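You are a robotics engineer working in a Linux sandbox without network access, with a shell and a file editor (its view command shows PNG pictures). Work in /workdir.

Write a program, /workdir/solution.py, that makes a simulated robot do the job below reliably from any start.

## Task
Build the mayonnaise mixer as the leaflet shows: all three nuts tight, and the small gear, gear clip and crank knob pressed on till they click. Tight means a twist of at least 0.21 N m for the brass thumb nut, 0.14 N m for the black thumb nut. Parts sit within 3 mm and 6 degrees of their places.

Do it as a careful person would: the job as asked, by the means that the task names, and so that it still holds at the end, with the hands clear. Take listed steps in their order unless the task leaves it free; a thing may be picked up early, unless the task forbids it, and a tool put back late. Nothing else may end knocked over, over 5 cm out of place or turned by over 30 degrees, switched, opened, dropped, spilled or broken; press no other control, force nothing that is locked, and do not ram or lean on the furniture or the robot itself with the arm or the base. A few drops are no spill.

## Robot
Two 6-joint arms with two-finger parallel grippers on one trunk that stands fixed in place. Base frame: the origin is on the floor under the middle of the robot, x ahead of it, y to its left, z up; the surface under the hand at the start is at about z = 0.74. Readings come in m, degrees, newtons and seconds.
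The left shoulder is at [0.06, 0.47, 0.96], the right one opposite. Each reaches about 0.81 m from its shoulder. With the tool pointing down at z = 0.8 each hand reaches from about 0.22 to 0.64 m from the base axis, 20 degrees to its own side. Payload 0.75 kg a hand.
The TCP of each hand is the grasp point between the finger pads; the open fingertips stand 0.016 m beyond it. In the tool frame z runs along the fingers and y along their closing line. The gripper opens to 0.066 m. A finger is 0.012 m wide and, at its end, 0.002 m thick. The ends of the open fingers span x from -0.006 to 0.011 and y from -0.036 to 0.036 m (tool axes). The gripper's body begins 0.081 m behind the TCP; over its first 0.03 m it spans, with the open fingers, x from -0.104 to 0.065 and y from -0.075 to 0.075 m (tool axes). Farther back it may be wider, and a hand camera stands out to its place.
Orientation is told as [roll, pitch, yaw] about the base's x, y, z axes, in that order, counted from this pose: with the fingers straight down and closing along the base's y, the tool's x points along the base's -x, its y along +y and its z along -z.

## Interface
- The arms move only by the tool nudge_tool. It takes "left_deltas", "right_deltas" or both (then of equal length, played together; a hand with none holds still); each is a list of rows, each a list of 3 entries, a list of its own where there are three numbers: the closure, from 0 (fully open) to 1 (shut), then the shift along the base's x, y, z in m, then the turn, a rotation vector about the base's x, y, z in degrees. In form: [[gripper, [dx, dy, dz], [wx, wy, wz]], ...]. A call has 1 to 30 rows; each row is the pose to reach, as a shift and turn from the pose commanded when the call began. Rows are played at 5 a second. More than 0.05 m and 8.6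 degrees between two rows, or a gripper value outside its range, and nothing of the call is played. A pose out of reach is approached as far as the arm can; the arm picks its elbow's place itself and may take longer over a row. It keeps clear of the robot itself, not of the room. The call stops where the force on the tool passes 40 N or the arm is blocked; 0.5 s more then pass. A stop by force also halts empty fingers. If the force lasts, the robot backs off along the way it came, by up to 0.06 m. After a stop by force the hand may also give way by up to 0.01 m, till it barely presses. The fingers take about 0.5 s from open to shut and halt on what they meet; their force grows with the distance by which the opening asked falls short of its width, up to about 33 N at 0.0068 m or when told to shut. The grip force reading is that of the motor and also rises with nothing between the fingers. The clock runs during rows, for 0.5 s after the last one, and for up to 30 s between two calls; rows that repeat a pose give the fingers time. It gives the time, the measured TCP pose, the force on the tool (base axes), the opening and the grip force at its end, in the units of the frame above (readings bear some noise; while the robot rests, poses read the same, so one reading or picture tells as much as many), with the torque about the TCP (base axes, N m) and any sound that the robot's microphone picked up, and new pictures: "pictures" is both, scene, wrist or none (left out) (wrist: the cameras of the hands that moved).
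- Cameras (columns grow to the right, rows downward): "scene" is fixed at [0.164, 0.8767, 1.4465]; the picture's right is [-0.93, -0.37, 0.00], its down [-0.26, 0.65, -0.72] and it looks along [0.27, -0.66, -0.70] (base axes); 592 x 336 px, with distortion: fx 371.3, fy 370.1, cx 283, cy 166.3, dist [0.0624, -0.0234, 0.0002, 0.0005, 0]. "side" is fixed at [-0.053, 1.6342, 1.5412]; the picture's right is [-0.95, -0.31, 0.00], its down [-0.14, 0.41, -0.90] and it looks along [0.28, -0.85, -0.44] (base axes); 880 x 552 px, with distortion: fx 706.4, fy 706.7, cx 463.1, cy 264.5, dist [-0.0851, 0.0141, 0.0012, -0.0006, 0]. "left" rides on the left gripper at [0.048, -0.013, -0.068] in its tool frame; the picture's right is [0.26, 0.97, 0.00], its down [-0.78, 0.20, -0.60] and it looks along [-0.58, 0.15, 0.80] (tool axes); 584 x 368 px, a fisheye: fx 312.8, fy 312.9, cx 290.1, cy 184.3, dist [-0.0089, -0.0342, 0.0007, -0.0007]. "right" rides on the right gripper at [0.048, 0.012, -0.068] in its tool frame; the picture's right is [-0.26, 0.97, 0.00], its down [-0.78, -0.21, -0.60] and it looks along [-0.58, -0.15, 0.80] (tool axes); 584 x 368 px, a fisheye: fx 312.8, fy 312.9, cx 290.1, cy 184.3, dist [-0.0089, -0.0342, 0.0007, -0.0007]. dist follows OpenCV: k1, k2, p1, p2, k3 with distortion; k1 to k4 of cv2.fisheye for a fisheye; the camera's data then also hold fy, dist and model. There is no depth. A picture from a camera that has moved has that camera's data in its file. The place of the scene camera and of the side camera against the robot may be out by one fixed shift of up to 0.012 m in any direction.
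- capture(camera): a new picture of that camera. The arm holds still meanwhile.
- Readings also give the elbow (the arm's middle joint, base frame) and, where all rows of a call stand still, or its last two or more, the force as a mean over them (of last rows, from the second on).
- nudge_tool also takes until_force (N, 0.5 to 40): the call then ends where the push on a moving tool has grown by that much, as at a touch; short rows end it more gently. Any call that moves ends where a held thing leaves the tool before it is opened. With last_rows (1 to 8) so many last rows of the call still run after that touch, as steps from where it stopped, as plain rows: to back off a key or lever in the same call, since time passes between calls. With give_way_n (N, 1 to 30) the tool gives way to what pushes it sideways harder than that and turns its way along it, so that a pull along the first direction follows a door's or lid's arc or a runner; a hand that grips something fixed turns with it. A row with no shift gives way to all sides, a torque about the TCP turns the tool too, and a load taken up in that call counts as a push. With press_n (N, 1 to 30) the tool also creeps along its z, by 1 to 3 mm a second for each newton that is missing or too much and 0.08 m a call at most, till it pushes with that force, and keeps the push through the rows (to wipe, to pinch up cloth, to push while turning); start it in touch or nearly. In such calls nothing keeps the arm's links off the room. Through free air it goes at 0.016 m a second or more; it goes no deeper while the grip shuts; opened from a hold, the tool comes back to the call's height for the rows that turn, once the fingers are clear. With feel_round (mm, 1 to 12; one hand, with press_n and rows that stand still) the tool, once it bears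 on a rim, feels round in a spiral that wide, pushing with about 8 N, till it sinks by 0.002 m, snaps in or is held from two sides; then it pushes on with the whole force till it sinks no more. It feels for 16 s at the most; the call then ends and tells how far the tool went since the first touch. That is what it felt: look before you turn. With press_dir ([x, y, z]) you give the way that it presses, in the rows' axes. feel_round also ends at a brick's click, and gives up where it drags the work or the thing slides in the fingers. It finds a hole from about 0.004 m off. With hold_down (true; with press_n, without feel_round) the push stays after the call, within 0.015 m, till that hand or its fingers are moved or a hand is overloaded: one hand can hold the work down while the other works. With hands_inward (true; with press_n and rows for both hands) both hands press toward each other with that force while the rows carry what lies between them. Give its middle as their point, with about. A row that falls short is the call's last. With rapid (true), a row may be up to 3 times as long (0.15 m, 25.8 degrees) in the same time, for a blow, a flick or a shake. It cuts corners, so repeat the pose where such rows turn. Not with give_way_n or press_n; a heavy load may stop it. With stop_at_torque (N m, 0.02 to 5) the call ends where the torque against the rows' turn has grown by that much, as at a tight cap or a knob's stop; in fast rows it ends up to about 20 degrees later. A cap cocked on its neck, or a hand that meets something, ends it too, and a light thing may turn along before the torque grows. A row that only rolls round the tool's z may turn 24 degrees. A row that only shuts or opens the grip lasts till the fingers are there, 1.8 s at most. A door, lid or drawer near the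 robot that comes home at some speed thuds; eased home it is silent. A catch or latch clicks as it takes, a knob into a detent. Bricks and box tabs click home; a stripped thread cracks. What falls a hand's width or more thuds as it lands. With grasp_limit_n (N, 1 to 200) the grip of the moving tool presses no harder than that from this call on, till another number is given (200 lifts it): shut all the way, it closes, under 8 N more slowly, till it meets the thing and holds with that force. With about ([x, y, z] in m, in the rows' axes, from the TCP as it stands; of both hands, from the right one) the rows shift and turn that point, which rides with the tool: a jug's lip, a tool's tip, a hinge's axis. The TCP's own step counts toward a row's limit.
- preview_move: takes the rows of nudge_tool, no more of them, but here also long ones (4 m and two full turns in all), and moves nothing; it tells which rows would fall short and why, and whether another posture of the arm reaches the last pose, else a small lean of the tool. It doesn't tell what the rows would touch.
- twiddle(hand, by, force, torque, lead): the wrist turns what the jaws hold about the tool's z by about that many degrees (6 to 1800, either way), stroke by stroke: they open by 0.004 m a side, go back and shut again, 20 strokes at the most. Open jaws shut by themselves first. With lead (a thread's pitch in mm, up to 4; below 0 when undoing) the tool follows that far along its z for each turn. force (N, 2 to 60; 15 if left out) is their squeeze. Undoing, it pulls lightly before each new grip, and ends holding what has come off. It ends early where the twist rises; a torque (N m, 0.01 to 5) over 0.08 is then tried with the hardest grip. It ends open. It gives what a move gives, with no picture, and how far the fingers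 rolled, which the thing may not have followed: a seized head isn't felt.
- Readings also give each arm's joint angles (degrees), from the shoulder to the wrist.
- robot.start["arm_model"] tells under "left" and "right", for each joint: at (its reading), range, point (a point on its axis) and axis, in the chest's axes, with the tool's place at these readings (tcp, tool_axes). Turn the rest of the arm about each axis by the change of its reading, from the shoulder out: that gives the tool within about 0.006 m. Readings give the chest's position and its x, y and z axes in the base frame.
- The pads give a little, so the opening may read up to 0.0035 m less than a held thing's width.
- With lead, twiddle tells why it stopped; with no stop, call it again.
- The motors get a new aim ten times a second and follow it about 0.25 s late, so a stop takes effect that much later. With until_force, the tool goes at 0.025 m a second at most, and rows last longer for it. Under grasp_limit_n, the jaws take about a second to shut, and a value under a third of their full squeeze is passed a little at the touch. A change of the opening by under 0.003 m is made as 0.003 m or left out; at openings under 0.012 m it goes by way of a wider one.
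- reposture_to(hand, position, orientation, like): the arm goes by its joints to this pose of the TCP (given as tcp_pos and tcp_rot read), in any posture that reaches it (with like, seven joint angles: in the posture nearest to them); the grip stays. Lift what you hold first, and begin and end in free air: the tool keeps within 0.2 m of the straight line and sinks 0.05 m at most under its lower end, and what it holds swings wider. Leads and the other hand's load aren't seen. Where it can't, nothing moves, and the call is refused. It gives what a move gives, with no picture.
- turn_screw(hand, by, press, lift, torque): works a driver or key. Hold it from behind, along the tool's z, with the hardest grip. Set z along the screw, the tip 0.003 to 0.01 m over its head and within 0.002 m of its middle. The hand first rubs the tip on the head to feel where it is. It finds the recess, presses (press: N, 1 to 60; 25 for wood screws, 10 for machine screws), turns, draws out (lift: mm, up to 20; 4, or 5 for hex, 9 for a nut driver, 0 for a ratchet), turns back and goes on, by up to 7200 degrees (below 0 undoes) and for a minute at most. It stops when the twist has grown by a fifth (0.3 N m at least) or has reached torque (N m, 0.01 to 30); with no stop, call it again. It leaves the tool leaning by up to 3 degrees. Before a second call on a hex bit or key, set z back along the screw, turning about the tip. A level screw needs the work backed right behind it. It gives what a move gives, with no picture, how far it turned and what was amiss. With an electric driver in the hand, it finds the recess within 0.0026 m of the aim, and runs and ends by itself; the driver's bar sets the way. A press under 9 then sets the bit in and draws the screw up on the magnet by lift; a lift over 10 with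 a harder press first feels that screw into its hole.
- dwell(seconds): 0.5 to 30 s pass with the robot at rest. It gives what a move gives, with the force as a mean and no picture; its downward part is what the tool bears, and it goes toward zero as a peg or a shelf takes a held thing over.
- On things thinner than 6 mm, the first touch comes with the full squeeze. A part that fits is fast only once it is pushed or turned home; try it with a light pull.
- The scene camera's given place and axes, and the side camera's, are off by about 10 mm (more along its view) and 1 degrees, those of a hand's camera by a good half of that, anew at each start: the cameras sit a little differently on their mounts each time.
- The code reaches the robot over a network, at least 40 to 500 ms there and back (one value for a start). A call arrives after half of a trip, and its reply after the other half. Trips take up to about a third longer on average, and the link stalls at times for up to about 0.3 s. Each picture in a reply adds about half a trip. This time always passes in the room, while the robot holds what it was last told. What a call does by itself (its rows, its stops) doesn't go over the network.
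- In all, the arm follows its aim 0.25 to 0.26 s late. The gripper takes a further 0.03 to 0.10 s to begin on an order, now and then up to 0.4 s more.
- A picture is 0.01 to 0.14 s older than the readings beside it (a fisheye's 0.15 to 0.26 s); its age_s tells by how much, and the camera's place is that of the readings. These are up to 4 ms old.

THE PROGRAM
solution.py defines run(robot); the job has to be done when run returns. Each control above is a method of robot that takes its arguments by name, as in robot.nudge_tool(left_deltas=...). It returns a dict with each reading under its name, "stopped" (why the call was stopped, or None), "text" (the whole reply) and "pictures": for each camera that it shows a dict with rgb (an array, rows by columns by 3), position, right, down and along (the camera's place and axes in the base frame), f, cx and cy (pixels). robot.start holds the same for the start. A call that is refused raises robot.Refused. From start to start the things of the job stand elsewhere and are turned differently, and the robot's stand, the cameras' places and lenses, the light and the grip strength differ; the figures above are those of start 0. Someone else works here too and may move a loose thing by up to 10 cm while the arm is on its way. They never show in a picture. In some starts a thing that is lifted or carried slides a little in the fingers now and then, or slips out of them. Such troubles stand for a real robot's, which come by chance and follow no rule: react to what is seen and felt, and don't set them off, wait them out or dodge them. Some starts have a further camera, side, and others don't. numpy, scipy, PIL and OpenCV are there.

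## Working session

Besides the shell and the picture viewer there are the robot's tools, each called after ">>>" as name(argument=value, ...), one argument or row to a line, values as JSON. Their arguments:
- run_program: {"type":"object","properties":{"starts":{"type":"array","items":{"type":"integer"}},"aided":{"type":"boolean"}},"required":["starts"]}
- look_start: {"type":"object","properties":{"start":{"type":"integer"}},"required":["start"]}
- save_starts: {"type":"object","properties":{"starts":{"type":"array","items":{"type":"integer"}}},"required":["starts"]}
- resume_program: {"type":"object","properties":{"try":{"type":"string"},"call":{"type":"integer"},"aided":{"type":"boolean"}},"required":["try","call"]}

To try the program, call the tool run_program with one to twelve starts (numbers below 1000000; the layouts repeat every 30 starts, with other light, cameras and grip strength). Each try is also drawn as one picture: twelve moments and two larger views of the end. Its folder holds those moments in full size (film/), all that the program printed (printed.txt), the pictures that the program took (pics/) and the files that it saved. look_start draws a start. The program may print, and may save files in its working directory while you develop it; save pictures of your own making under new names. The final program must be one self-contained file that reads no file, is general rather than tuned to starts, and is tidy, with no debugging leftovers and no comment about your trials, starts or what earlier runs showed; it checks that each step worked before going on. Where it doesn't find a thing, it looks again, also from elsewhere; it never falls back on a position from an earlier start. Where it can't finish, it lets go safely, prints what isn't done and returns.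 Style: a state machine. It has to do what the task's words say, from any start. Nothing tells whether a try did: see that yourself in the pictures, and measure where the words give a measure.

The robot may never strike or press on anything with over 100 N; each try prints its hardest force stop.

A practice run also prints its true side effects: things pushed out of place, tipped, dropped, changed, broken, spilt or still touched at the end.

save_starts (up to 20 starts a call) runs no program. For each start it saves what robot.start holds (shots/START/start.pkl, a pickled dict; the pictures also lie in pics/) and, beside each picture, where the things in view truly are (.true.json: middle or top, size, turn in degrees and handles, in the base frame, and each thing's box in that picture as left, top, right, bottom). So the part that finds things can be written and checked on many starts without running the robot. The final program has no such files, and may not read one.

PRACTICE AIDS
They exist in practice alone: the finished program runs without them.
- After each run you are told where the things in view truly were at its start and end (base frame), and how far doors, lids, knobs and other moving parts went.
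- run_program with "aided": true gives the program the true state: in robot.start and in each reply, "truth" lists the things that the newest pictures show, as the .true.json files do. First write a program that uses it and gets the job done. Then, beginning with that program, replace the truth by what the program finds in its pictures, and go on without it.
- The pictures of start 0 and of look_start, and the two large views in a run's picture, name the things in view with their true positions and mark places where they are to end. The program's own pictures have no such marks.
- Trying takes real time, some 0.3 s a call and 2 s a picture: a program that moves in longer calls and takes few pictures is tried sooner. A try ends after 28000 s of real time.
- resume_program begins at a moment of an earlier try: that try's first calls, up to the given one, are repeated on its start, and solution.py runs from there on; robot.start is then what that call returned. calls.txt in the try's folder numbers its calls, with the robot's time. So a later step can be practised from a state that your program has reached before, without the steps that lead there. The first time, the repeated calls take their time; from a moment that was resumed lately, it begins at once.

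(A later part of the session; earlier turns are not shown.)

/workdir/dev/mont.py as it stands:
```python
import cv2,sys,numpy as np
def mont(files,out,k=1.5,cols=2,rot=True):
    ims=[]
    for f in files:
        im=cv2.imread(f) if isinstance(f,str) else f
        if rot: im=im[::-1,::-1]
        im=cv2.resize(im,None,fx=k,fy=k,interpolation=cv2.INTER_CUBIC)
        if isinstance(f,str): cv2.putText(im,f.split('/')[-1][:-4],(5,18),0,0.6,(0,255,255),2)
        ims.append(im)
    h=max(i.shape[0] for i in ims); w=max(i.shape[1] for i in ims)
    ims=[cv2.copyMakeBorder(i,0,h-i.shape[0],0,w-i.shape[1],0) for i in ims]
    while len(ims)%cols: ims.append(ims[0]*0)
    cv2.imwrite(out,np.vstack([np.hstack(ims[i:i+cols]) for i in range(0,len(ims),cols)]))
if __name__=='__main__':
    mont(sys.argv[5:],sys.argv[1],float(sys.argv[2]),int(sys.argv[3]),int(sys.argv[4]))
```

```bash
cd /workdir; sed -n 400,800p src/80_assembly.py
```

```text
                for other in scene.neighbours(thing, 45):
                    if other.part.size < 200:
                        scene.spot(other, views)
                return self.plan_move
        thing.missed_at, thing.pose, thing.tries = thing.missed_at + (thing.middle,), None, 0
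        raise Trouble(f'the {thing.part.name} is not where it was')

    def search_part(self):
        """Looks round the spot where the part was, and every other time over the whole table."""
        scene, thing = self.scene, self.thing
        thing.searches += 1
        scene.search([thing], thing.missed_at[-1] if thing.missed_at and thing.searches % 2 else None)
        if thing.pose is None:
            raise Trouble(f'the {thing.part.name} is not to be seen')
        return self.look_at_part

    # Shifting the base, where the hands lack reach or room

    def wants_pull(self, thing=None):
        """Whether to draw the base away from that thing, or else to bring the crank's end within reach."""
        if self.pulls > 3 or not (thing or self.step.part.name in ('large gear', 'black nut')):
            return False
        self.pull = self.scene.pull_from(thing) if thing else self.scene.pull_for_crank()
        return self.pull is not None

    def pull_base(self):
        """Draws the base a little nearer by one of its posts."""
        scene, base, grips = self.scene, self.scene.base, self.scene.base.part.grips
        self.pulls += 1
        ends = (base.pose, scene.obstacles()), (pose(self.pull) @ base.pose, scene.obstacles(*(thing for thing in scene.things if thing.placed)))
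        costs = np.array([sum(grip_costs(hand, grips, T[None], 0, obstacles, 0.5)[:, 0] for T, obstacles in ends) for hand in scene.hands])
        costs += [grip.cost + angle((grip.touch - base.part.middle) * (1, 1, 0), self.pull) / 25 for grip in grips]
        k, choice = np.unravel_index(costs.argmin(), costs.shape)
        hand, grip = scene.hands[k], grips[choice]
        note('pull', hand.name, self.pull, costs.min(), grip.touch, grip.lean, heading(grip.pose[:3, 2]))
        if np.isfinite(costs.min()):
            self.thing, self.grip = base, grip
            scene.use(hand)
            seen = grasp(hand, base.part, grip, base.pose, scene.obstacles(), scene.hiders(base))
            scene.slid, scene.mixer_lost = drag(hand, apply(inv(hand.tool) @ seen, grip.touch), self.pull), True
            scene.move_mixer(pose(scene.slid))
            work_fingers(hand, grip.opening)
            back_off(hand)
        return self.choose_part

    def find_base(self):
        scene, steepness = self.scene, (0.9, 0.8, 0.97)[self.step.setbacks % 3]
        if scene.slid.any() and not scene.follow_tray(scene.look_over((-20,), SIDE[self.hand.name] * np.array([220, 380]), 280, steepness)):
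            raise Trouble('the tray is not where it was')
        views = scene.look_at(apply(scene.base.pose, (20, 0, POST_TOP)), 220, 2, steepness, scene.deck)
        if not scene.follow_mixer(views):
            raise Trouble('the mixer is not where it was')
        note('BASE', truth_of(self, scene.deck), yaw_of(scene.deck))
        scene.follow_crank(views)
        scene.mixer_lost = False
        return self.choose_part

    # Moving it

    def goals_of(self, thing):
        """The poses that the thing may have in its place, and what speaks against each. The crank's pin is to
        point ahead as in the leaflet, unless that is too far for the hands."""
        if thing.part.name != 'large gear':
            return thing.place @ thing.part.spins, 0.0
        ways = np.arange(0, 360, 30)
        goals = thing.place @ spin(2, ways)
        far = np.min([np.linalg.norm(apply(goals, (*CRANK_PIN, 0))[:, :2] - hand.errors[:2], axis=1) for hand in self.scene.hands], 0)
        return goals, 7.0 * (ways > 0) + np.maximum(far - 735, 0) / 4

    def plan_move(self):
        """Takes the part straight to its place if one hand can do that well, else by way of the tray."""
        scene, thing, part = self.scene, self.thing, self.thing.part
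        takes = scene.takes(thing, scene.obstacles())
        if not np.isfinite(min(hold.cost for hold in takes)):
            return self.make_room
        obstacles, direct = scene.obstacles(thing), np.inf
        if thing is self.step:
            goals, extra = self.goals_of(thing)
            extra = extra + np.array([[np.inf if grip.lean == ENDWISE else 0] for grip in part.grips])
            gives = holds(scene.hands, part, goals, thing.rise, obstacles + [(part.shape, goals[0])], 1.0, extra)
            take, give = min(zip(takes, gives), key=lambda pair: pair[0].cost + pair[1].cost)
            direct, self.goal, self.stopover = take.cost + give.cost, give.pose, False
            note('plan', take.hand.name, direct, 'least', min(hold.cost for hold in takes), min(hold.cost for hold in gives), 'lean', take.grip.lean, take.grip.touch, take.grip.opening)
        else:
            gives = [Hold(grip.cost, hand, grip, None) for hand in scene.hands for grip in part.grips]
            obstacles += [(Shape().tube(90, 0, 160), shift(*at[:2])) for at in (scene.base.middle, self.step.middle)]
        ideal = min(hold.cost for hold in takes) + min(hold.cost for hold in gives)
        if direct > ideal + 3.5 + 3 * thing.stopovers and thing.stopovers < MOST_STOPOVERS:
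            cost, first, rest = plan_stopover(part, takes, gives, scene.hiders(thing) + scene.clutter, obstacles)
            note('stopover', cost, first and (first.hand.name, first.grip.lean, rest[:3, 3].round(), angle(rest[:3, 2], Z).round()))
            if cost < direct + 2.5 - 3 * thing.stopovers:
                take, self.goal, self.stopover, direct = first, rest, True, cost
        if not np.isfinite(direct):
            raise Trouble(f'there is no way to move the {part.name}')
        scene.use(take.hand)
        self.grip, thing.pose = take.grip, take.pose
        return self.take_part

    def make_room(self):
        """Sets aside a neighbour that keeps the fingers from the part, or draws the base away from it."""
        scene, thing = self.scene, self.thing
        near = [other for other in scene.neighbours(thing, 110) if other is not self.step and other.stopovers < 3]
        for group in [[other] for other in near] + [near[:2], near]:
            if group and scene.can_take(thing, scene.obstacles(*group)):
                for other in group:
                    if scene.can_take(other, scene.obstacles()):
                        return self.set_aside(other)
        if self.wants_pull(thing):
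            thing.stopovers = 0
            return self.pull_base
        thing.tries += 1
        raise Trouble(f'there is no way to take the {thing.part.name}')

    def take_part(self):
        scene, thing, part, hand, grip = self.scene, self.thing, self.thing.part, self.hand, self.grip
        thing.missed_by += thing.pose @ grip.pose,
        self.taken = grasp(hand, part, grip, thing.pose, scene.obstacles(), scene.hiders(thing))
        hand.load = part.shape, squared(inv(hand.tool) @ self.taken, grip)
        thing.pose, thing.missed_at, thing.searches, thing.tries = None, (), 0, 0
        lifted = shift(z=np.array([LIFT / 2, LIFT])) @ hand.tool
        overhung = thing.fell and clearance(lifted, gripper_points(hand.opening), scene.obstacles()).min() < 0
        go_straight(hand, hand.tool @ shift(z=-STANDOFF) if overhung else lifted[1], 8, rest=2, pictures='wrist')
        measure_load(hand, part, grip)
        thing.missed_by, self.mishaps = (), 0
        return self.put_down if self.stopover else self.carry_part

    def bring_over(self, goal, rise, higher=12):
        """Carries the part to that height over a pose, and sees how it is held then."""
        hand = self.hand
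        travel(hand, hand.joints_for(tool_for(hand, goal, rise + higher)), self.scene.obstacles())
        for _ in range(3):
            go_straight(hand, tool_for(hand, goal, rise), 8, rest=2, pictures='wrist')
            if measure_load(hand, self.thing.part, self.grip) < 3:
                break

    def put_down(self):
        hand, goal = self.hand, self.goal
        self.bring_over(goal, 20)
        hand.steer(tool_for(hand, goal, 5), hand.load[1][:3, 3])
        hand.steer(tool_for(hand, goal, -1), hand.load[1][:3, 3], 2.0, touching=True)
        if height_over(hand, goal) > 0.5:
            bear_down(hand, goal, 2.5)
        note('put down', twist(hand.tool @ hand.load[1], goal))
        self.thing.stopovers += self.thing is self.step
        self.let_go()
        return self.choose_part

    def carry_part(self):
        scene, thing, hand, grip = self.scene, self.thing, self.hand, self.grip
        (goals, extra), parent = self.goals_of(thing), thing.parent
        cost = access(hand, goals @ inv(hand.load[1]), grip.opening, thing.rise, scene.obstacles()) + extra
        unlike_plan = np.linalg.norm(goals[:, :3, 0] - self.goal[:3, 0], axis=1)
        seat = inv(parent.pose) @ goals[cost.argmin() if np.isfinite(cost.min()) else unlike_plan.argmin()]
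        self.bring_over(parent.pose @ seat, thing.rise, 45 if thing.part.name == 'collar' else 12)
        if thing.misfits:
            scene.follow_mixer([hand.view()])
        fit = fit_shape([hand.view()], parent.part.shape, parent.pose, [1, 1, 0.3, 0.3, 0.3, 0.3], 6, scene.hiders(parent), pivot=seat[:3, 3])
        note('parent', fit.score, fit.count, twist(fit.pose @ seat, parent.pose @ seat))
        self.goal = (fit.pose if fit.score > 0.35 else parent.pose) @ seat
        return self.fit_part

    # Fitting it

    def fit_part(self):
        scene, thing, hand = self.scene, self.thing, self.hand
        self.clicks = hand.clicks
        entered = THREAD + 1.4 if thing.joint == 'screw' else max(thing.depth - 3.3, 1.6)
        if not slide_on(hand, self.goal, thing.depth, entered + min(0.4 * thing.misfits, 1.2), 9 if thing is scene.knob else 6):
            thing.misfits += 1
            raise Trouble(f'the {thing.part.name} does not go on')
        if thing is scene.knob:
            self.goal = pose(scene.turn_crank((hand.tool @ hand.load[1])[:3, 3])) @ self.goal
        return {'rest': self.seat_part, 'press': self.press_part, 'screw': self.start_nut}[thing.joint]

    def let_go(self):
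        hand = self.hand
        self.thing.pose, hand.load = hand.tool @ hand.load[1], None
        ease(hand)
        work_fingers(hand, self.grip.opening)
        back_off(hand)

    def seat_part(self):
        thing = self.thing
        push_home(self.hand, self.goal, 2.5)
        if height_over(self.hand, self.goal) > min(thing.depth / 2, 5.5):
            raise Trouble(f'the {thing.part.name} does not go home')
        thing.placed = thing.fast = True
        self.let_go()
        return self.check_part

    def press_part(self):
        thing, hand = self.thing, self.hand
        push_home(hand, self.goal, 3.5)
        if height_over(hand, self.goal) > min(thing.depth / 2 + 0.5, 5.5):
            raise Trouble(f'the {thing.part.name} does not go home')
        thing.placed, thing.fast = True, press_down(hand, self.goal, np.arange(9, hand.squeeze, 4), self.clicks)
        self.let_go()
        thing.pose = self.goal
        return self.check_part

    def press_top(self):
        """Presses the part home with the fingertips, which takes no grip."""
        scene, thing = self.scene, self.thing
        top = thing.pose @ shift(z=thing.part.shape.skin[:, 2].max())
        tools, corners = pressing_tools(top)
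        costs = np.array([access(hand, shift(z=3) @ tools, 3, 15, scene.obstacles()) + (angle(tools[:, :3, 2], -Z) / 35) ** 2 for hand in scene.hands])
        k, choice = np.unravel_index(costs.argmin(), costs.shape)
        if not np.isfinite(costs.min()):
            raise Trouble(f'there is no way to press the {thing.part.name}')
        hand, tool, corner = scene.hands[k], tools[choice], corners[choice]
        scene.use(hand)
        hand.set_opening(3)
        view = look_from(hand, hand.joints_for(shift(z=18) @ tool), scene.obstacles())
        fit = refit([view], thing.part, thing.pose, scene.hiders(thing), 1.0, 0.3)
        note('top', hand.name, angle(tool[:3, 2], -Z), fit.score, twist(fit.pose, thing.pose))
        tool = pose(fit.pose[:3, 3] - thing.pose[:3, 3]) @ tool
        hand.steer(shift(z=4) @ tool, corner)
        hand.settle(shift(z=4) @ tool, corner)
        hand.steer(tool, corner, 2.0, touching=True)
        hand.load = Shape(), pose(corner)
        try:
            thing.fast = press_down(hand, tool @ pose(corner), (5, 12, 18, 24, 30, 35), hand.clicks)
        finally:
            hand.load = None
        go_straight(hand, shift(z=25) @ hand.tool, 8)
        if not thing.fast:
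            self.doubt('did not click', thing.pose)
        return self.check_part

    def start_nut(self):
        """Turns the nut onto its thread as far as the hand can from where it is."""
        thing, hand, goal = self.thing, self.hand, self.goal
        centre, G = shift(z=height_over(hand, goal)) @ goal, inv(hand.load[1])
        _, begin, length = best_stroke(hand, centre, G, self.grip.width, self.scene.obstacles())
        thing.placed, thing.stops, thing.turned = True, 0, float(np.clip(length - begin % 360, 0, 180))
        note('first stroke', begin, length, thing.turned, height_over(hand, goal))
        if thing.turned:
            sweep(hand, centre, G, 0, -thing.turned, PITCH * thing.turned / 360, touching=True, push=hand.pushing(-2 * Z, hand.load[1][:3, 3]))
        self.let_go()
        thing.pose = shift(z=THREAD - PITCH * thing.turned / 360) @ goal
        return self.check_part

    def reach_for_nut(self):
        """Brings the fingers round the nut in the way that gives the best strokes."""
        scene, thing, part = self.scene, self.thing, self.thing.part
        if self.wants_pull():
            return self.pull_base
        obstacles, centre = scene.obstacles(thing), thing.pose
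        hand, grip, (_, begin, length) = max(
            ((hand, grip, best_stroke(hand, centre, grip.pose, grip.opening, obstacles))
             for hand in scene.hands for grip in part.grips if grip.opening > grip.width + 10 and abs(grip.lean) < 80),
            key=lambda way: way[2][0] - 0.6 * way[1].cost + 0.2 * (way[0] is self.hand))
        note('strokes', hand.name, grip.lean, length, hand.joints_for(centre @ spin(2, np.array([begin, begin - length / 2, begin - length])) @ grip.pose)[:, 2])
        if length < 20:
            raise Trouble(f'there is no room to turn the {part.name}')
        scene.use(hand)
        hand.set_opening(grip.opening)
        view = look_from(hand, hand.joints_for(centre @ spin(2, begin) @ grip.pose @ shift(z=-STANDOFF)), scene.obstacles())
        fit = refit([view], part, centre, scene.hiders(thing), 1.0, 0.5)
        note('nut', fit.score, twist(fit.pose, centre))
        self.goal = pose((*(fit.pose if fit.score > 0.3 else centre)[:2, 3], thread_height(thing)), centre[:3, :3])
        self.grip, self.stroke = grip, (begin, length)
        go_straight(hand, self.goal @ spin(2, begin) @ grip.pose, 6)
        return self.turn_nut

    def turn_nut(self):
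        """Makes one stroke. The nut is tight once the twist has ended several, or the fingers have long slid on it at
        their hardest grip. Near the seat the strokes are slow, since the hand swings back by what it overruns a stop,
        and the last motion is forward. If the nut draws the fingers aside, it is looked at anew."""
        thing, hand, grip, centre, (begin, length) = self.thing, self.hand, self.grip, self.goal, self.stroke
        tool = centre @ spin(2, begin) @ grip.pose
        hand.settle(tool, (0, 0, 10), 2.0, 2, 3.0)
        work_fingers(hand, 0)
        if not holding(hand, grip):
            raise Trouble(f'the fingers missed the {thing.part.name}')
        centre[:2, 3] += 0.7 * tool[:2, 1] * apply(inv(tool) @ hand.tool, (0, 0, 10))[1]
        slow = thing.stops or thing.turned > FREE_TURN - 10
        stroke = min(length, 35 if slow else FREE_TURN - thing.turned)
        torque = TIGHT[thing.part.name] * (1.17 if thing.turned < FREE_TURN + 300 else 1.03) if slow else 0.16
        reply = sweep(hand, centre, grip.pose, begin, begin - stroke, PITCH * stroke / 360, 2.0 if slow else 7.8, touching=True, stop_at_torque=torque)
        turned = wrap(begin - stroke / 2 - heading((inv(centre) @ hand.tool @ inv(grip.pose))[:3, 0])) + stroke / 2
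        thing.turned += turned
        if 'torque' in (reply['stopped'] or ''):
            thing.stops += 1 if slow else 0.5
        elif thing.turned < FREE_TURN:
            thing.stops = 0
        thing.fast = thing.stops + (turned < 15) + max(thing.turned - FREE_TURN, 0) / 330 >= 3
        centre[2, 3] = thing.pose[2, 3] = thread_height(thing)
        note('stroke', turned, thing.turned, thing.stops, twist(hand.tool, centre @ spin(2, begin - turned) @ grip.pose)[:3], centre[:2, 3] - thing.pose[:2, 3], reply[hand.name + '_torque'][2], hand.squeeze, str(reply['stopped'])[:16], reply.get('heard', ''), yaw_of(thing))
        if thing.fast:
            sweep(hand, centre, grip.pose, begin - turned, begin - turned - 6, pace=2.0, touching=True)
            note('last bit', hand.reply[hand.name + '_torque'][2], hand.reply.get('heard', ''), yaw_of(thing))
        work_fingers(hand, grip.opening)
        if thing.fast or norm(centre[:2, 3] - thing.pose[:2, 3]) > 5:
            back_off(hand)
            return self.check_part
        sweep(hand, centre, grip.pose, begin - turned, begin, pace=16, rapid=True)
        return self.turn_nut

    # Checking it

    def check_part(self):
        """Sees that the part is in its place; a click has told that already. One that isn't fast is made fast."""
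        scene, thing, part = self.scene, self.thing, self.thing.part
        views = scene.look_at(thing.middle, 150 + 0.3 * part.size, 2, (0.8, 0.9, 0.7)[thing.setbacks % 3], thing)
        if thing is not scene.deck:
            scene.follow_mixer(views)
        scene.follow_crank(views)
        fit = scene.in_place(thing, views)
        off, tilt = fit.pose[:3, 3] - thing.place[:3, 3], angle(fit.pose[:3, 2], Z)
        note('CHECK', part.name, fit.score, fit.count, off, tilt, truth_of(self, thing))
        least, aside, lean = (0.38, 6.5, 9) if part.name == 'needle' else (0.3, 4.5, 6)
        if thing.fast and thing.joint == 'press':
            off[:] = 0
        elif fit.score < least or norm(off[:2]) > aside or tilt > lean or off[2] > 3 + THREAD * (thing.joint == 'screw'):
            self.doubt('is not in its place', fit.pose if fit.score > least else None)
        elif thing.fast and off[2] > 3:
            thing.fast, thing.stops, thing.turned = False, 0, FREE_TURN - 360 * (off[2] - 2) / PITCH
            raise Trouble(f'the {part.name} is not down')
        thing.done = thing.fast
        off[2] *= not thing.fast
        thing.pose = thing.place if thing is scene.deck else pose(thing.place[:3, 3] + off) @ spin(2, heading(fit.pose[:3, 0]))
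        return self.choose_part if thing.done else self.reach_for_nut if thing.joint == 'screw' else self.press_top

    def inspect(self):
        """The first needle stands loose while the second goes in beside it, so it is checked once more."""
        self.inspected, self.scene.named('needle').done = True, False
        return self.choose_part

    def doubt(self, fault, seen):
        """Has the mixer looked at anew, and a needle's dripper. A part that is found wanting twice is taken anew
        from where it is seen, and so is the needle that it held."""
        scene, thing = self.scene, self.thing
        thing.doubts += 1
        scene.mixer_lost = thing is not scene.deck
        if thing.part.name == 'needle':
            thing.parent.done = False
        if thing.doubts % 2 == 0:
            for lost in [thing] + [other for other in scene.things if other.parent is thing and other.placed]:
                lost.missed_at, lost.fell = (lost.middle,), True
                lost.pose, lost.placed, lost.fast, lost.done = seen if lost is thing else None, False, False, False
        raise Trouble(f'the {thing.part.name} {fault}')

    # Setbacks, and the end

    def recover(self):
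        """Gets the hand clear, and goes on from how things are."""
        scene, thing, hand = self.scene, self.thing, self.hand
        if thing is None:
            return self.locate_mixer
        if hand.load and holding(hand, self.grip) and not thing.placed:
            ease(hand)
            back_off(hand)
            self.mishaps += 1
            return self.change_hold if self.mishaps % 3 == 0 else self.put_down if self.stopover else self.carry_part
        if hand.load:
            thing.fell, thing.missed_at = True, (apply(hand.tool @ hand.load[1], thing.part.middle),)
        if hand.closure == 1:
            hand.load = None
            work_fingers(hand, self.grip.opening)
        if clearance(hand.tool[None], moving_points(hand), scene.obstacles())[0] < 15:
            back_off(hand)
        return self.choose_part

    def change_hold(self):
        """Has the part put down on a free spot to be taken anew, if the hand can get to one, and the mixer looked at."""
        scene, hand, part = self.scene, self.hand, self.thing.part
        poses = np.concatenate([resting_poses(part, tilt, scene.hiders() + scene.clutter).reshape(-1, 4, 4) for tilt in part.rests])
        costs = access(hand, poses @ inv(hand.load[1]), self.grip.opening, LIFT, scene.obstacles()) if len(poses) else [np.inf]
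        if np.isfinite(min(costs)):
            self.goal, self.stopover, scene.mixer_lost = poses[np.argmin(costs)], True, True
        return self.put_down if self.stopover else self.carry_part

    def give_up(self):
        """Puts down what the hand holds: on a free spot, or else where it was taken."""
        hand = self.hand
        if hand.load and holding(hand, self.grip):
            back_off(hand)
            self.goal = self.taken
            self.change_hold()
            self.put_down()
        elif hand.closure == 1:
            hand.load = None
            work_fingers(hand, self.grip.opening)
            back_off(hand)
        return self.finish

    def finish(self):
        park(self.hand, self.scene.obstacles())


def run(robot):
    job = Assembly(robot)
    job.run(job.locate_mixer)
    left = [thing.part.name for thing in job.scene.things if not thing.done]
    print('Not done: ' + ', '.join(left) + '.' if left else 'The mixer is built.')
```

```bash
cd /workdir; cat src/50_planning.py; cat dev/see_test.py; cat dev/see_sum.py; cat dev/held_test.py
```

```text
# ----------------------------------------------------------------------------
# Planning: clearance, ways through free air, and places to look from.
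# ----------------------------------------------------------------------------
GAZE = unit([0, -0.24, 1])    # where a thing is best seen in a hand camera: just beyond the fingertips
STANDOFF = 42.0    # how far behind its grip the tool takes a last look
LIFT = 32.0    # how far a part is lifted off its ground


class Trouble(Exception):
    """A step can't be done the way it was tried."""


def distances(points, obstacles, far):
    """How far each point is from the (shape, pose) obstacles, up to a limit."""
    free = np.full(len(points), float(far))
    x, y, z = points.T.copy()
    for shape, T in obstacles if len(points) else ():
        skin = apply(T, shape.skin)
        low, high = skin.min(0) - far, skin.max(0) + far
        near = np.flatnonzero((z < high[2]) & (y > low[1]) & (y < high[1]) & (x > low[0]) & (x < high[0]))
        if len(near):
            free[near] = np.minimum(free[near], shape.distance(apply(inv(T), points[near])))
    return free


def clearance(poses, points, obstacles, far=60.0):
    """For each pose of the points: how far they stay from the obstacles, beyond the room that they need."""
    free = distances(apply(poses, points[:, :3]).reshape(-1, 3), obstacles, far)
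    return (free.reshape(len(poses), len(points)) - points[:, 3]).min(1)


def moving_points(hand):
    points = gripper_points(max(hand.opening, FULL_OPENING * (1 - hand.closure)))
    if hand.load:
        points = np.vstack([points, np.pad(apply(hand.load[1], hand.load[0].skin), ((0, 0), (0, 1)))])
    return points


def routes(hand, q):
    """Ways to a posture as lists of postures, the plainest first: at ever higher levels, and then with runs along
    the tool at the ends."""
    ends = np.array([hand.joints, q])
    for runs in ((0, 0), (0, 60), (60, 0), (60, 60), (110, 110)):
        begin, end = backed = np.where(np.array(runs)[:, None], hand.joints_for(hand.tool_at(ends) @ shift(z=-np.array(runs))), ends)
        if not any(runs) or np.abs(backed - ends).max() < 60 and hand.margin(backed).min() > min(hand.margin(ends).min() - 1, 0):
            heights, levers = hand.tool_at(backed)[:, 2, 3], np.maximum([-jacobian(a)[2, 1] for a in backed], 4)
            for level in heights.min() + np.array([0, 40, 80, 120, 170, 240, 330, 600]):
                rises = np.clip((level - heights) / levers, 0, 42)
                arch = [a + 0.04 * (b - a) - (0, rise, 0, 0, 0, 0) for a, b, rise in zip(backed, backed[::-1], rises) if rise]
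                yield [begin] * bool(runs[0]) + arch + [end] * bool(runs[1]) + [q]


def travel(hand, q, obstacles, room=20.0, **options):
    """Goes to a posture through free air."""
    points, best = moving_points(hand), (-np.inf,)
    for k, corners in enumerate(routes(hand, q)):
        fine = np.concatenate([np.linspace(a, b, 2 + int(np.abs(b - a).max() / 2.5)) for a, b in zip([hand.joints] + corners, corners)])
        poses = hand.tool_at(fine)
        free = clearance(poses, points, obstacles)
        need = np.minimum.reduce([np.full(len(fine), room)] + [
            free[end] - 2 + 0.25 * np.linalg.norm(poses[:, :3, 3] - poses[end, :3, 3], axis=1) for end in (0, -1)])
        best = max(best, (min((free - need).min(), 0) - 0.1 * k, free.min() - min(free[0], free[-1], 0), corners), key=lambda way: way[0])
        if best[0] > -0.1 * (k + 1):
            break
    note('route', k, best[0], best[1], free[0], free[-1]) if k > 7 else 0
    if best[1] < -6:
        raise Trouble(f'there is no free way for the {hand.name} arm')
    reply = hand.swing_through(best[2], **options)
    if reply['stopped'] or hand.fell_short:
        raise Trouble(f'the {hand.name} arm did not get through ({reply["stopped"] or "out of reach"})')
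    return reply


def lookouts(hand, point, distance, obstacles, room=15.0):
    """The postures from which the hand's camera sees the point: joints, and the direction from point to camera."""
    way, lean, roll = grid(np.arange(0, 360, 30), np.arange(5, 66, 10), np.arange(0, 360, 20))
    frames = pose(point) @ spin(2, way) @ spin(1, lean) @ shift(z=distance)
    tools = frames @ spin(2, roll) @ swing(GAZE, -Z) @ inv(hand.mount)
    q = hand.joints_for(tools)
    ok = hand.margin(q) > 3
    ok[ok] = clearance(tools[ok], np.vstack([moving_points(hand), OPEN_GRIPPER]), obstacles) > room
    return q[ok], frames[ok, :3, 2]


def effort(hand, q, begin=None):
    """About the seconds that it takes to get to each posture."""
    return np.linalg.norm((q - (hand.joints if begin is None else begin)) * (1.3, 1.3, 1, 0.8, 0.8, 0.8), axis=-1) / 37


def look_from(hand, q, obstacles):
    travel(hand, q, obstacles, rest=2, pictures='wrist')
    return hand.view()


def access(hand, tools, opening, rise, obstacles, care=1.0):
    """For each tool pose, what it costs to come and go there: with open fingers along the tool, and from above.
    A stretched arm moves less exactly, which counts as much as the care."""
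    stations = np.stack([tools @ shift(z=-back) for back in (0, 10, 24, STANDOFF)] + [shift(z=rise) @ tools], 1)
    q = hand.joints_for(stations)
    spare = hand.margin(q).min(1)
    cost = np.where((spare > 0) & (np.ptp(q, axis=1).max(1) < 50), 3 / (2 + np.abs(spare)), np.inf)
    points, free = gripper_points(opening), np.full(len(tools), np.inf)
    for k in range(4):
        ok = np.isfinite(cost)
        free[ok] = np.minimum(free[ok], clearance(stations[ok, k], points, obstacles, 14.0) - 0.5 * k)
        cost[free < 0.3] = np.inf
    stretch = (np.maximum(70 - q[:, 0, 2], 0) / 26) ** 2
    return cost + 3 / (0.7 + np.clip(free, 0, 4)) + (q[:, 0, 3] / 150) ** 2 + (q[:, 0, 5] / 300) ** 2 + care * stretch


def grip_costs(hand, grips, poses, rise, obstacles, care=1.0):
    """The cost of access for each grip (rows) with the part at each pose (columns)."""
    tools = poses @ np.array([grip.pose for grip in grips])[:, None]
    openings = np.array([grip.opening for grip in grips])
    costs = np.zeros(tools.shape[:2])
    for opening in set(openings):
        rows = openings == opening
        costs[rows] = access(hand, tools[rows].reshape(-1, 4, 4), opening, rise, obstacles, care).reshape(-1, len(poses))
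    return costs


@dataclass
class Hold:
    """A hand's grip on a part, and the pose of the part that suits it best out of several."""
    cost: float
    hand: Hand
    grip: Grip
    pose: np.ndarray


def holds(hands, part, poses, rise, obstacles, care=1.0, extra=0.0):
    """A hold for each hand and grip."""
    return [Hold(grip.cost / 2 + row.min(), hand, grip, poses[row.argmin()]) for hand in hands
            for grip, row in zip(part.grips, grip_costs(hand, part.grips, poses, rise, obstacles, care) + extra)]


def choice_of(options):
    """The best holds, no two of them with the same hand and lean."""
    kept = {}
    for hold in sorted(options, key=lambda hold: hold.cost):
        if np.isfinite(hold.cost):
            kept.setdefault((hold.hand, hold.grip.lean), hold)
    return list(kept.values())[:14]


def resting_poses(part, tilt, things):
    """Poses at that tilt on free spots of the tray. Those of one row differ only by a turn about the part's axis."""
    spots = np.column_stack(grid(np.arange(-155, 120, 12), np.arange(-380, 381, 12), [8]))
    reach = np.linalg.norm(apply(spin(1, tilt), part.shape.skin - part.middle)[:, :2], axis=1).max()
    spots = spots[(distances(spots, things, reach + 20) > reach + 12) & (off_tray(spots) < -reach - 3)] * (1, 1, 0)
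    lying = spin(1, tilt) @ pose(-part.middle)
    lying = shift(z=-apply(lying, part.shape.skin)[:, 2].min()) @ lying
    ways, twins = (np.arange(0, 360, 30), (0, 180)) if tilt else ([0], np.arange(0, 360, 15))
    return (pose(spots[::1 + len(spots) // 36])[:, None] @ spin(2, ways) @ lying).reshape(-1, 1, 4, 4) @ spin(2, twins)


def plan_stopover(part, takes, gives, things, obstacles):
    """Where to put the part down so that it can be taken anew for one of the holds that give it to its place:
    the cost in all, the hold that takes it now, and its pose there."""
    def costs_at(poses, hold):
        costs = grip_costs(hold.hand, [hold.grip], poses.reshape(-1, 4, 4), LIFT, obstacles, 0.5)
        return hold.cost + hold.grip.cost / 2 + costs.reshape(poses.shape[:2])
    best, takes = (np.inf, None, None), choice_of(takes)
    for tilt in part.rests:
        poses = resting_poses(part, tilt, things)
        if len(poses) and takes and (tilt <= 90 or best[1] is None):
            onward = np.min([costs_at(poses, hold).min(1) for hold in choice_of(gives)] + [np.full(len(poses), 30)], 0)
            costs = np.array([costs_at(poses, hold) for hold in takes]) + onward[:, None]
            k, row, twin = np.unravel_index(costs.argmin(), costs.shape)
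            best = min(best, (costs.min(), takes[k], poses[row, twin]), key=lambda plan: plan[0])
    return best


"""see_test.py kind(search|spot|last|held) tag runs... : replays the looking of logged states; result in v/see/kind_tag_run.pkl"""
exec(open('/workdir/dev/lib.py').read())
from multiprocessing import Pool
VERBOSE=False
kind,tag=sys.argv[1:3]; os.makedirs('v/see',exist_ok=True)
ONLY=os.environ.get('ONLY')
STATE=dict(search='search_part',spot='look_at_part',last='take_part',held='fit_part')[kind]
def one(run):
    log=loadlog(run); O=true_origin(int(run.split('start')[1])); calls={c['n']:c for c in log['calls']}; views={(d['n'],d['cam']):d for d in log['views']}
    S=[(int(l[1:].split()[0]),l.split('STATE ')[1].split()[0]) for l in open(f'runs/{run}/log.txt') if 'STATE ' in l]; out=[]
    for i,(n,st) in enumerate(S):
        if st!=STATE or i+1==len(S) or S[i+1][0]==n: continue
        job,state=restore(f'runs/{run}/ck/{n}.pkl'); sc=job.scene; th=job.thing; part=th.part
        if state!=STATE or ONLY and part.name not in ONLY: continue
        ds=[d for (m,_),d in views.items() if (n<m<=S[i+1][0] if kind!='held' else m==n)]
        if not ds: continue
        m=max(d['n'] for d in ds[:(1 if kind=='last' else 2 if kind=='spot' else 99)])
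        ts=[]
        for k in range(m,0,-1):
            ts=[t for t in calls.get(k,{'rep':{}})['rep'].get('truth',[]) if t['name']==TRUE.get(part.name,part.name)]
            if ts: break
        ts=[(np.array(t['centre'])*1000-O,t['tilt']) for t in ts]
        V=lambda ds:[getview(run,d) for d in ds]
        t0=time.process_time(); score=0
        if kind=='search':
            vs=V(ds); sc.look_over=lambda *a:vs; sc.look_at=lambda *a,**k:[]; th.searches+=1
            sc.search([th],th.missed_at[-1] if len(vs)<8 and th.missed_at else None); T=th.pose
        elif kind=='spot':
            vs=V(ds[:2]); others=sc.hiders(th)
            fit=best_fit(vs,part,[(1.0,th.pose)]+search_near(vs,part,th.middle,14,others,th.tilts),others); T,score=fit.pose,fit.score
        elif kind=='last':
            fit=refit(V(ds[:1]),part,th.pose,sc.hiders(th),1.5,1.5); T,score=fit.pose,fit.score
        mid=None if T is None else apply(T,(part.shape.skin.min(0)+part.shape.skin.max(0))/2)
        c,tilt=min(ts,key=lambda t:norm(t[0]-(mid if mid is not None else 0))) if ts else (np.full(3,999.),0)
        out.append(dict(run=run,n=n,name=part.name,fell=th.fell,score=score,mid=mid,tilt=None if T is None else float(angle(T[:3,2],Z)),true=c,ttilt=tilt,views=len(ds),around=th.missed_at[-1] if th.missed_at else None,cpu=time.process_time()-t0))
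    pickle.dump(out,open(f'v/see/{kind}_{tag}_{run}.pkl','wb'))
with Pool(2) as p: p.map(one,[r.split('/')[-1] for r in sys.argv[3:]],1)
import sys,glob,pickle,numpy as np,collections
kind=sys.argv[1]; tags=sys.argv[2:]
D={t:{(r['run'],r['n']):r for f in glob.glob(f'/workdir/v/see/{kind}_{t}_*.pkl') for r in pickle.load(open(f,'rb'))} for t in tags}
keys=sorted(set.intersection(*[set(d) for d in D.values()]))
def right(r): return r['mid'] is not None and np.linalg.norm(r['mid']-r['true'])<(11 if kind=='search' else 7.5) and (kind=='search' or abs(r['tilt']-r['ttilt'])<14)
def lab(r): return ('R' if right(r) else '-' if r['mid'] is None else 'w')+('' if kind=='search' else '%.2f'%r['score'])
for t in tags:
    print('==',t,len(keys),'cpu',round(sum(D[t][k]['cpu'] for k in keys)))
    G=collections.defaultdict(list)
    for k in keys: G[D[t][k]['name']].append(D[t][k])
    for n,g in G.items():
        if kind=='search': print('  ',n,collections.Counter(map(lab,g)))
        else:
            a=[r['score'] for r in g if right(r)] or [0]; b=[r['score'] for r in g if not right(r)]
            print('   %-14s right %3d  min/10/50: %s | wrong %2d, >.33: %2d'%(n,len(a),np.percentile(a,[0,10,50]).round(2),len(b),sum(x>.33 for x in b)))
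for k in keys:
    rs=[D[t][k] for t in tags]
    if (not all(map(right,rs))) if kind=='search' else any((right(r) and r['score']<.36) or (not right(r) and r['score']>.3) for r in rs):
        r=rs[-1]; print(k[0][-3:],k[1],r['name'],*map(lab,rs),'v',r['views'],'true',r['true'].round().astype(int),r['ttilt'],'got',None if r['mid'] is None else r['mid'].round().astype(int),r['tilt'] and round(r['tilt']))
exec(open('/workdir/dev/lib.py').read())
VERBOSE=False
D=pickle.load(open('/workdir/held.pkl','rb'))
class H: pass
def replay(r,held=None):
    v=getview(r['run'],r['d']); h=H(); h.view=lambda:v; part=PARTS[r['name']]; h.load=part.shape,r['held'] if held is None else held; h.mount=r['d']['mount']; h.tool=r['tool']; h.opening=r['d']['opening']; h.closure=1
    try: measure_load(h,part,Grip(**r['grip']))
    except (Trouble,AttributeError): pass
    return h.load[1]
def err(r,held):
    part=PARTS[r['name']]; T=r['tool']@held; c=(part.shape.skin.min(0)+part.shape.skin.max(0))/2
    return inv(r['tool'])[:3,:3]@(apply(T,c)-r['centre']), angle(T[:3,2],Z)-r['tilt']
if __name__=='__main__':
    names=sys.argv[1:] or [n for n in PARTS]
    for name in names:
        rows=[]; last=None
        for r in D:
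            if r['name']!=name or (r['pulled'] and 'TILT' not in os.environ): continue
            prior=r['held'] if r['first'] or last is None or last[0]!=r['run'] else last[1]
            got=replay(r,prior); last=r['run'],got
            (p0,t0),(p1,t1)=err(r,prior),err(r,got); rows.append(np.r_[p0,t0,p1,t1,r['first']])
            if norm(p1)>4.5 or abs(t1)>5: print('  ',r['run'],r['d']['n'],r['first'],'lean',r['grip']['lean'],r['grip']['touch'],'prior',p0.round(1),round(t0,1),'fit',p1.round(1),round(t1,1),'true tilt',r['tilt'])
        if rows:
            R=np.array(rows); F=R[R[:,8]==1]; print(name,len(R),'first prior rms',np.sqrt((F[:,:4]**2).mean(0)).round(1),'first fit',np.sqrt((F[:,4:8]**2).mean(0)).round(1),'all fit mean',R[:,4:8].mean(0).round(1),'sd',R[:,4:8].std(0).round(1))
```

```bash
cd /workdir; export OMP_NUM_THREADS=1 OPENBLAS_NUM_THREADS=1; python3 dev/see_sum.py search a; head -20 src/10_geometry.py; cat dev/sub.py
```

```text
== a 101 cpu 1394
   brass nut Counter({'R': 18})
   small gear Counter({'w': 9, 'R': 8})
   black nut Counter({'w': 20, 'R': 10, '-': 1})
   needle Counter({'w': 13, 'R': 10, '-': 1})
   clip Counter({'w': 6, 'R': 5})
300 441 black nut w v 27 true [-104 -121    7] 180 got [ 79  70 131] 90
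301 383 black nut w v 4 true [-124 -417    2] 90 got [-108 -402    7] 103
302 212 small gear w v 4 true [ 96 -31  30] 115 got [-84 -12 129] 123
302 225 small gear w v 27 true [ 96 -31  30] 115 got [123  10  12] 118
302 259 small gear w v 4 true [ 96 -31  30] 115 got [116   2 134] 90
302 404 black nut w v 4 true [ 23  36 107] 0 got [ 95 -32  30] 6
302 414 black nut w v 27 true [ 23  36 107] 0 got [116  -1  13] 66
302 446 black nut w v 4 true [ 23  36 107] 0 got [ 185 -160    1] 86
303 200 small gear w v 4 true [146 -45   0] 118 got [ 33 -26 126] 101
303 222 small gear w v 27 true [146 -45   0] 118 got [ 86 -97 125] 125
303 537 needle w v 4 true [91 26 48] 180 got [-44  10  29] 68
304 408 black nut w v 4 true [-117   82   14] 90 got [-66  84  31] 93
304 492 black nut w v 4 true [296 333   2] 90 got [65 -8 29] 80
304 502 black nut w v 27 true [296 333   2] 90 got [-221 -260   -2] 126
304 755 needle w v 4 true [-55  26 147] 3 got [ 253 -213   18] 8
304 802 needle w v 4 true [-142   43    6] 83 got [-122   36    6] 82
305 567 needle w v 4 true [281 575  -6] 83 got [275 572  14] 137
306 420 black nut w v 4 true [ 157 -655 -745] 0 got [ 13  40 138] 96
306 435 black nut w v 27 true [ 157 -655 -745] 0 got [-52  28 129] 134
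306 467 black nut w v 4 true [ 157 -655 -745] 0 got [-48  51 131] 103
306 593 needle w v 4 true [-29  27 147] 3 got [159 -95  -3] 77
307 480 small gear w v 4 true [ -3   8 130] 4 got [ 13 138  16] 84
307 491 small gear w v 27 true [ -3   8 130] 4 got [ 175 -215    3] 94
307 699 black nut w v 4 true [ 147 -151    2] 90 got [  0   2 127] 57
307 849 needle w v 4 true [-68 328   6] 83 got [-47 303   6] 83
307 893 needle w v 4 true [-87 235   6] 83 got [-68 212   6] 83
307 927 needle w v 4 true [-47  54 149] 6 got [-46  17  28] 72
307 936 needle w v 27 true [186 377  -6] 83 got [206 349  -6] 82
309 655 needle - v 4 true [-87 268   6] 83 got None None
314 335 small gear w v 4 true [-20   3 130] 115 got [ 48  45 126] 123
314 343 small gear w v 27 true [-20   3 130] 115 got [115 -97 135] 94
314 412 clip w v 4 true [-27 -22 125] 0 got [114   5 130] 101
314 421 clip w v 27 true [-27 -22 125] 0 got [-144  289    8] 165
314 474 clip w v 4 true [-27 -22 125] 0 got [-155  194    8] 164
314 482 clip w v 27 true [-27 -22 125] 0 got [112  45 125] 79
314 515 clip w v 4 true [-27 -22 125] 0 got [-52   7 117] 177
314 523 clip w v 27 true [-27 -22 125] 0 got [  59 -101   30] 109
314 641 black nut w v 4 true [-179   64    1] 90 got [-38  79 135] 90
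314 651 black nut w v 27 true [-179   64    1] 90 got [ 43 -99  33] 115
314 683 black nut w v 4 true [-179   64    1] 90 got [ 67 -42 130] 90
314 694 black nut w v 27 true [-179   64    1] 90 got [-223 -198    1] 90
314 727 black nut - v 4 true [-179   64    1] 90 got None None
314 983 needle w v 4 true [-145  174    6] 83 got [-151   58   10] 75
318 629 black nut w v 4 true [-111  -60    7] 180 got [-46  70 142] 100
318 639 black nut w v 27 true [-111  -60    7] 180 got [-89 -71   8] 179
318 686 black nut w v 4 true [-122 -308    7] 0 got [-205 -164    2] 100
318 702 black nut w v 27 true [-122 -308    7] 0 got [-106 -320    8] 0.0
318 885 needle w v 4 true [-169   88    6] 83 got [-218   74    0] 69
318 893 needle w v 27 true [-169   88    6] 83 got [-143   76    6] 82
318 956 needle w v 4 true [-38 289   6] 83 got [ -6 274   6] 85
from copy import copy
from dataclasses import dataclass
from itertools import product

import cv2
import numpy as np
from scipy.spatial import ConvexHull
from scipy.spatial.transform import Rotation

# ----------------------------------------------------------------------------
# Geometry. Lengths are in millimetres and angles in degrees; a pose is a 4 x 4 matrix. Places are told in the
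# tray's frame: its origin is on the tray where the jar's axis is at first, x points to the crank and z up.
# ----------------------------------------------------------------------------
X, Y, Z = np.eye(3)


def unit(v):
    v = np.asarray(v, float)
    return v / np.maximum(np.linalg.norm(v, axis=-1, keepdims=True), 1e-12)

def sub(f,a,b,cnt=1):
    f='/workdir/src/'+[n for n in __import__('os').listdir('/workdir/src') if n.startswith(f)][0] if len(f)==2 else f
    s=open(f).read(); assert a in s,(f,a); open(f,'w').write(s.replace(a,b,cnt))
```

```bash
cd /workdir; export OMP_NUM_THREADS=1 OPENBLAS_NUM_THREADS=1; cat dev/pics.py; sed -n 1,200p dev/lib.py | grep -n "^def " ; python3 dev/pics.py 035_start314 413 414 415 416 2>&1 | tail -3
```

```text
import sys,glob,cv2
sys.path.insert(0,'/workdir/dev'); from mont import mont
ims=[]
for n in sys.argv[2:]:
    f=(glob.glob(f'/workdir/runs/{sys.argv[1]}/my/{int(n):03d}_*t.png') or glob.glob(f'/workdir/runs/{sys.argv[1]}/pics/{int(n):03d}_*t.png'))[0]; im=cv2.imread(f); cv2.putText(im,str(n),(5,20),0,.7,(0,255,255),2); ims.append(im)
mont(ims,'/workdir/v/a.png',1,3,0)
4:def note(*a): print(*[round(float(x),2) if isinstance(x,(float,np.floating)) else x for x in a]) if VERBOSE else None
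9:def loadlog(run): return pickle.load(open(f'/workdir/runs/{run}/log.pkl','rb'))
10:def getview(run,d):
14:def getviews(run,f=lambda d:True):
17:def ortho(v,x0,x1,y0,y1,z,k=4,T=None):
30:def draw(v,items,k=3,crop=None,others=(),rot=False,gain=1,label=None):
43:def virtual(v,T,half,px=300,items=(),gain=1,label=None,up=None,ticks=False):
64:def show(ims,cols=3,out='/workdir/v/a.png'): mont(ims,out,1,cols,0)
65:def bundle(obs,poses,doubt,make,par,sig,widths=(8,5,3,2,2,2),centres=None,verbose=True):
105:def shot(s): return pickle.load(open(f'/workdir/shots/{s}/start.pkl','rb'))
106:def shot_truth(s):
108:def true_origin(s):
115:def plot(rows,names,scale,out='/workdir/v/a.png',W=1700,H=140):
125:def ck(run,state,name,k=0):
129:def restore(path):
138:def ck_before(run,n):
140:def lines(run,word): return [(int(l[1:].split()[0]),l.strip()) for l in open(f'/workdir/runs/{run}/log.txt') if word in l and l[0]=='[']
```

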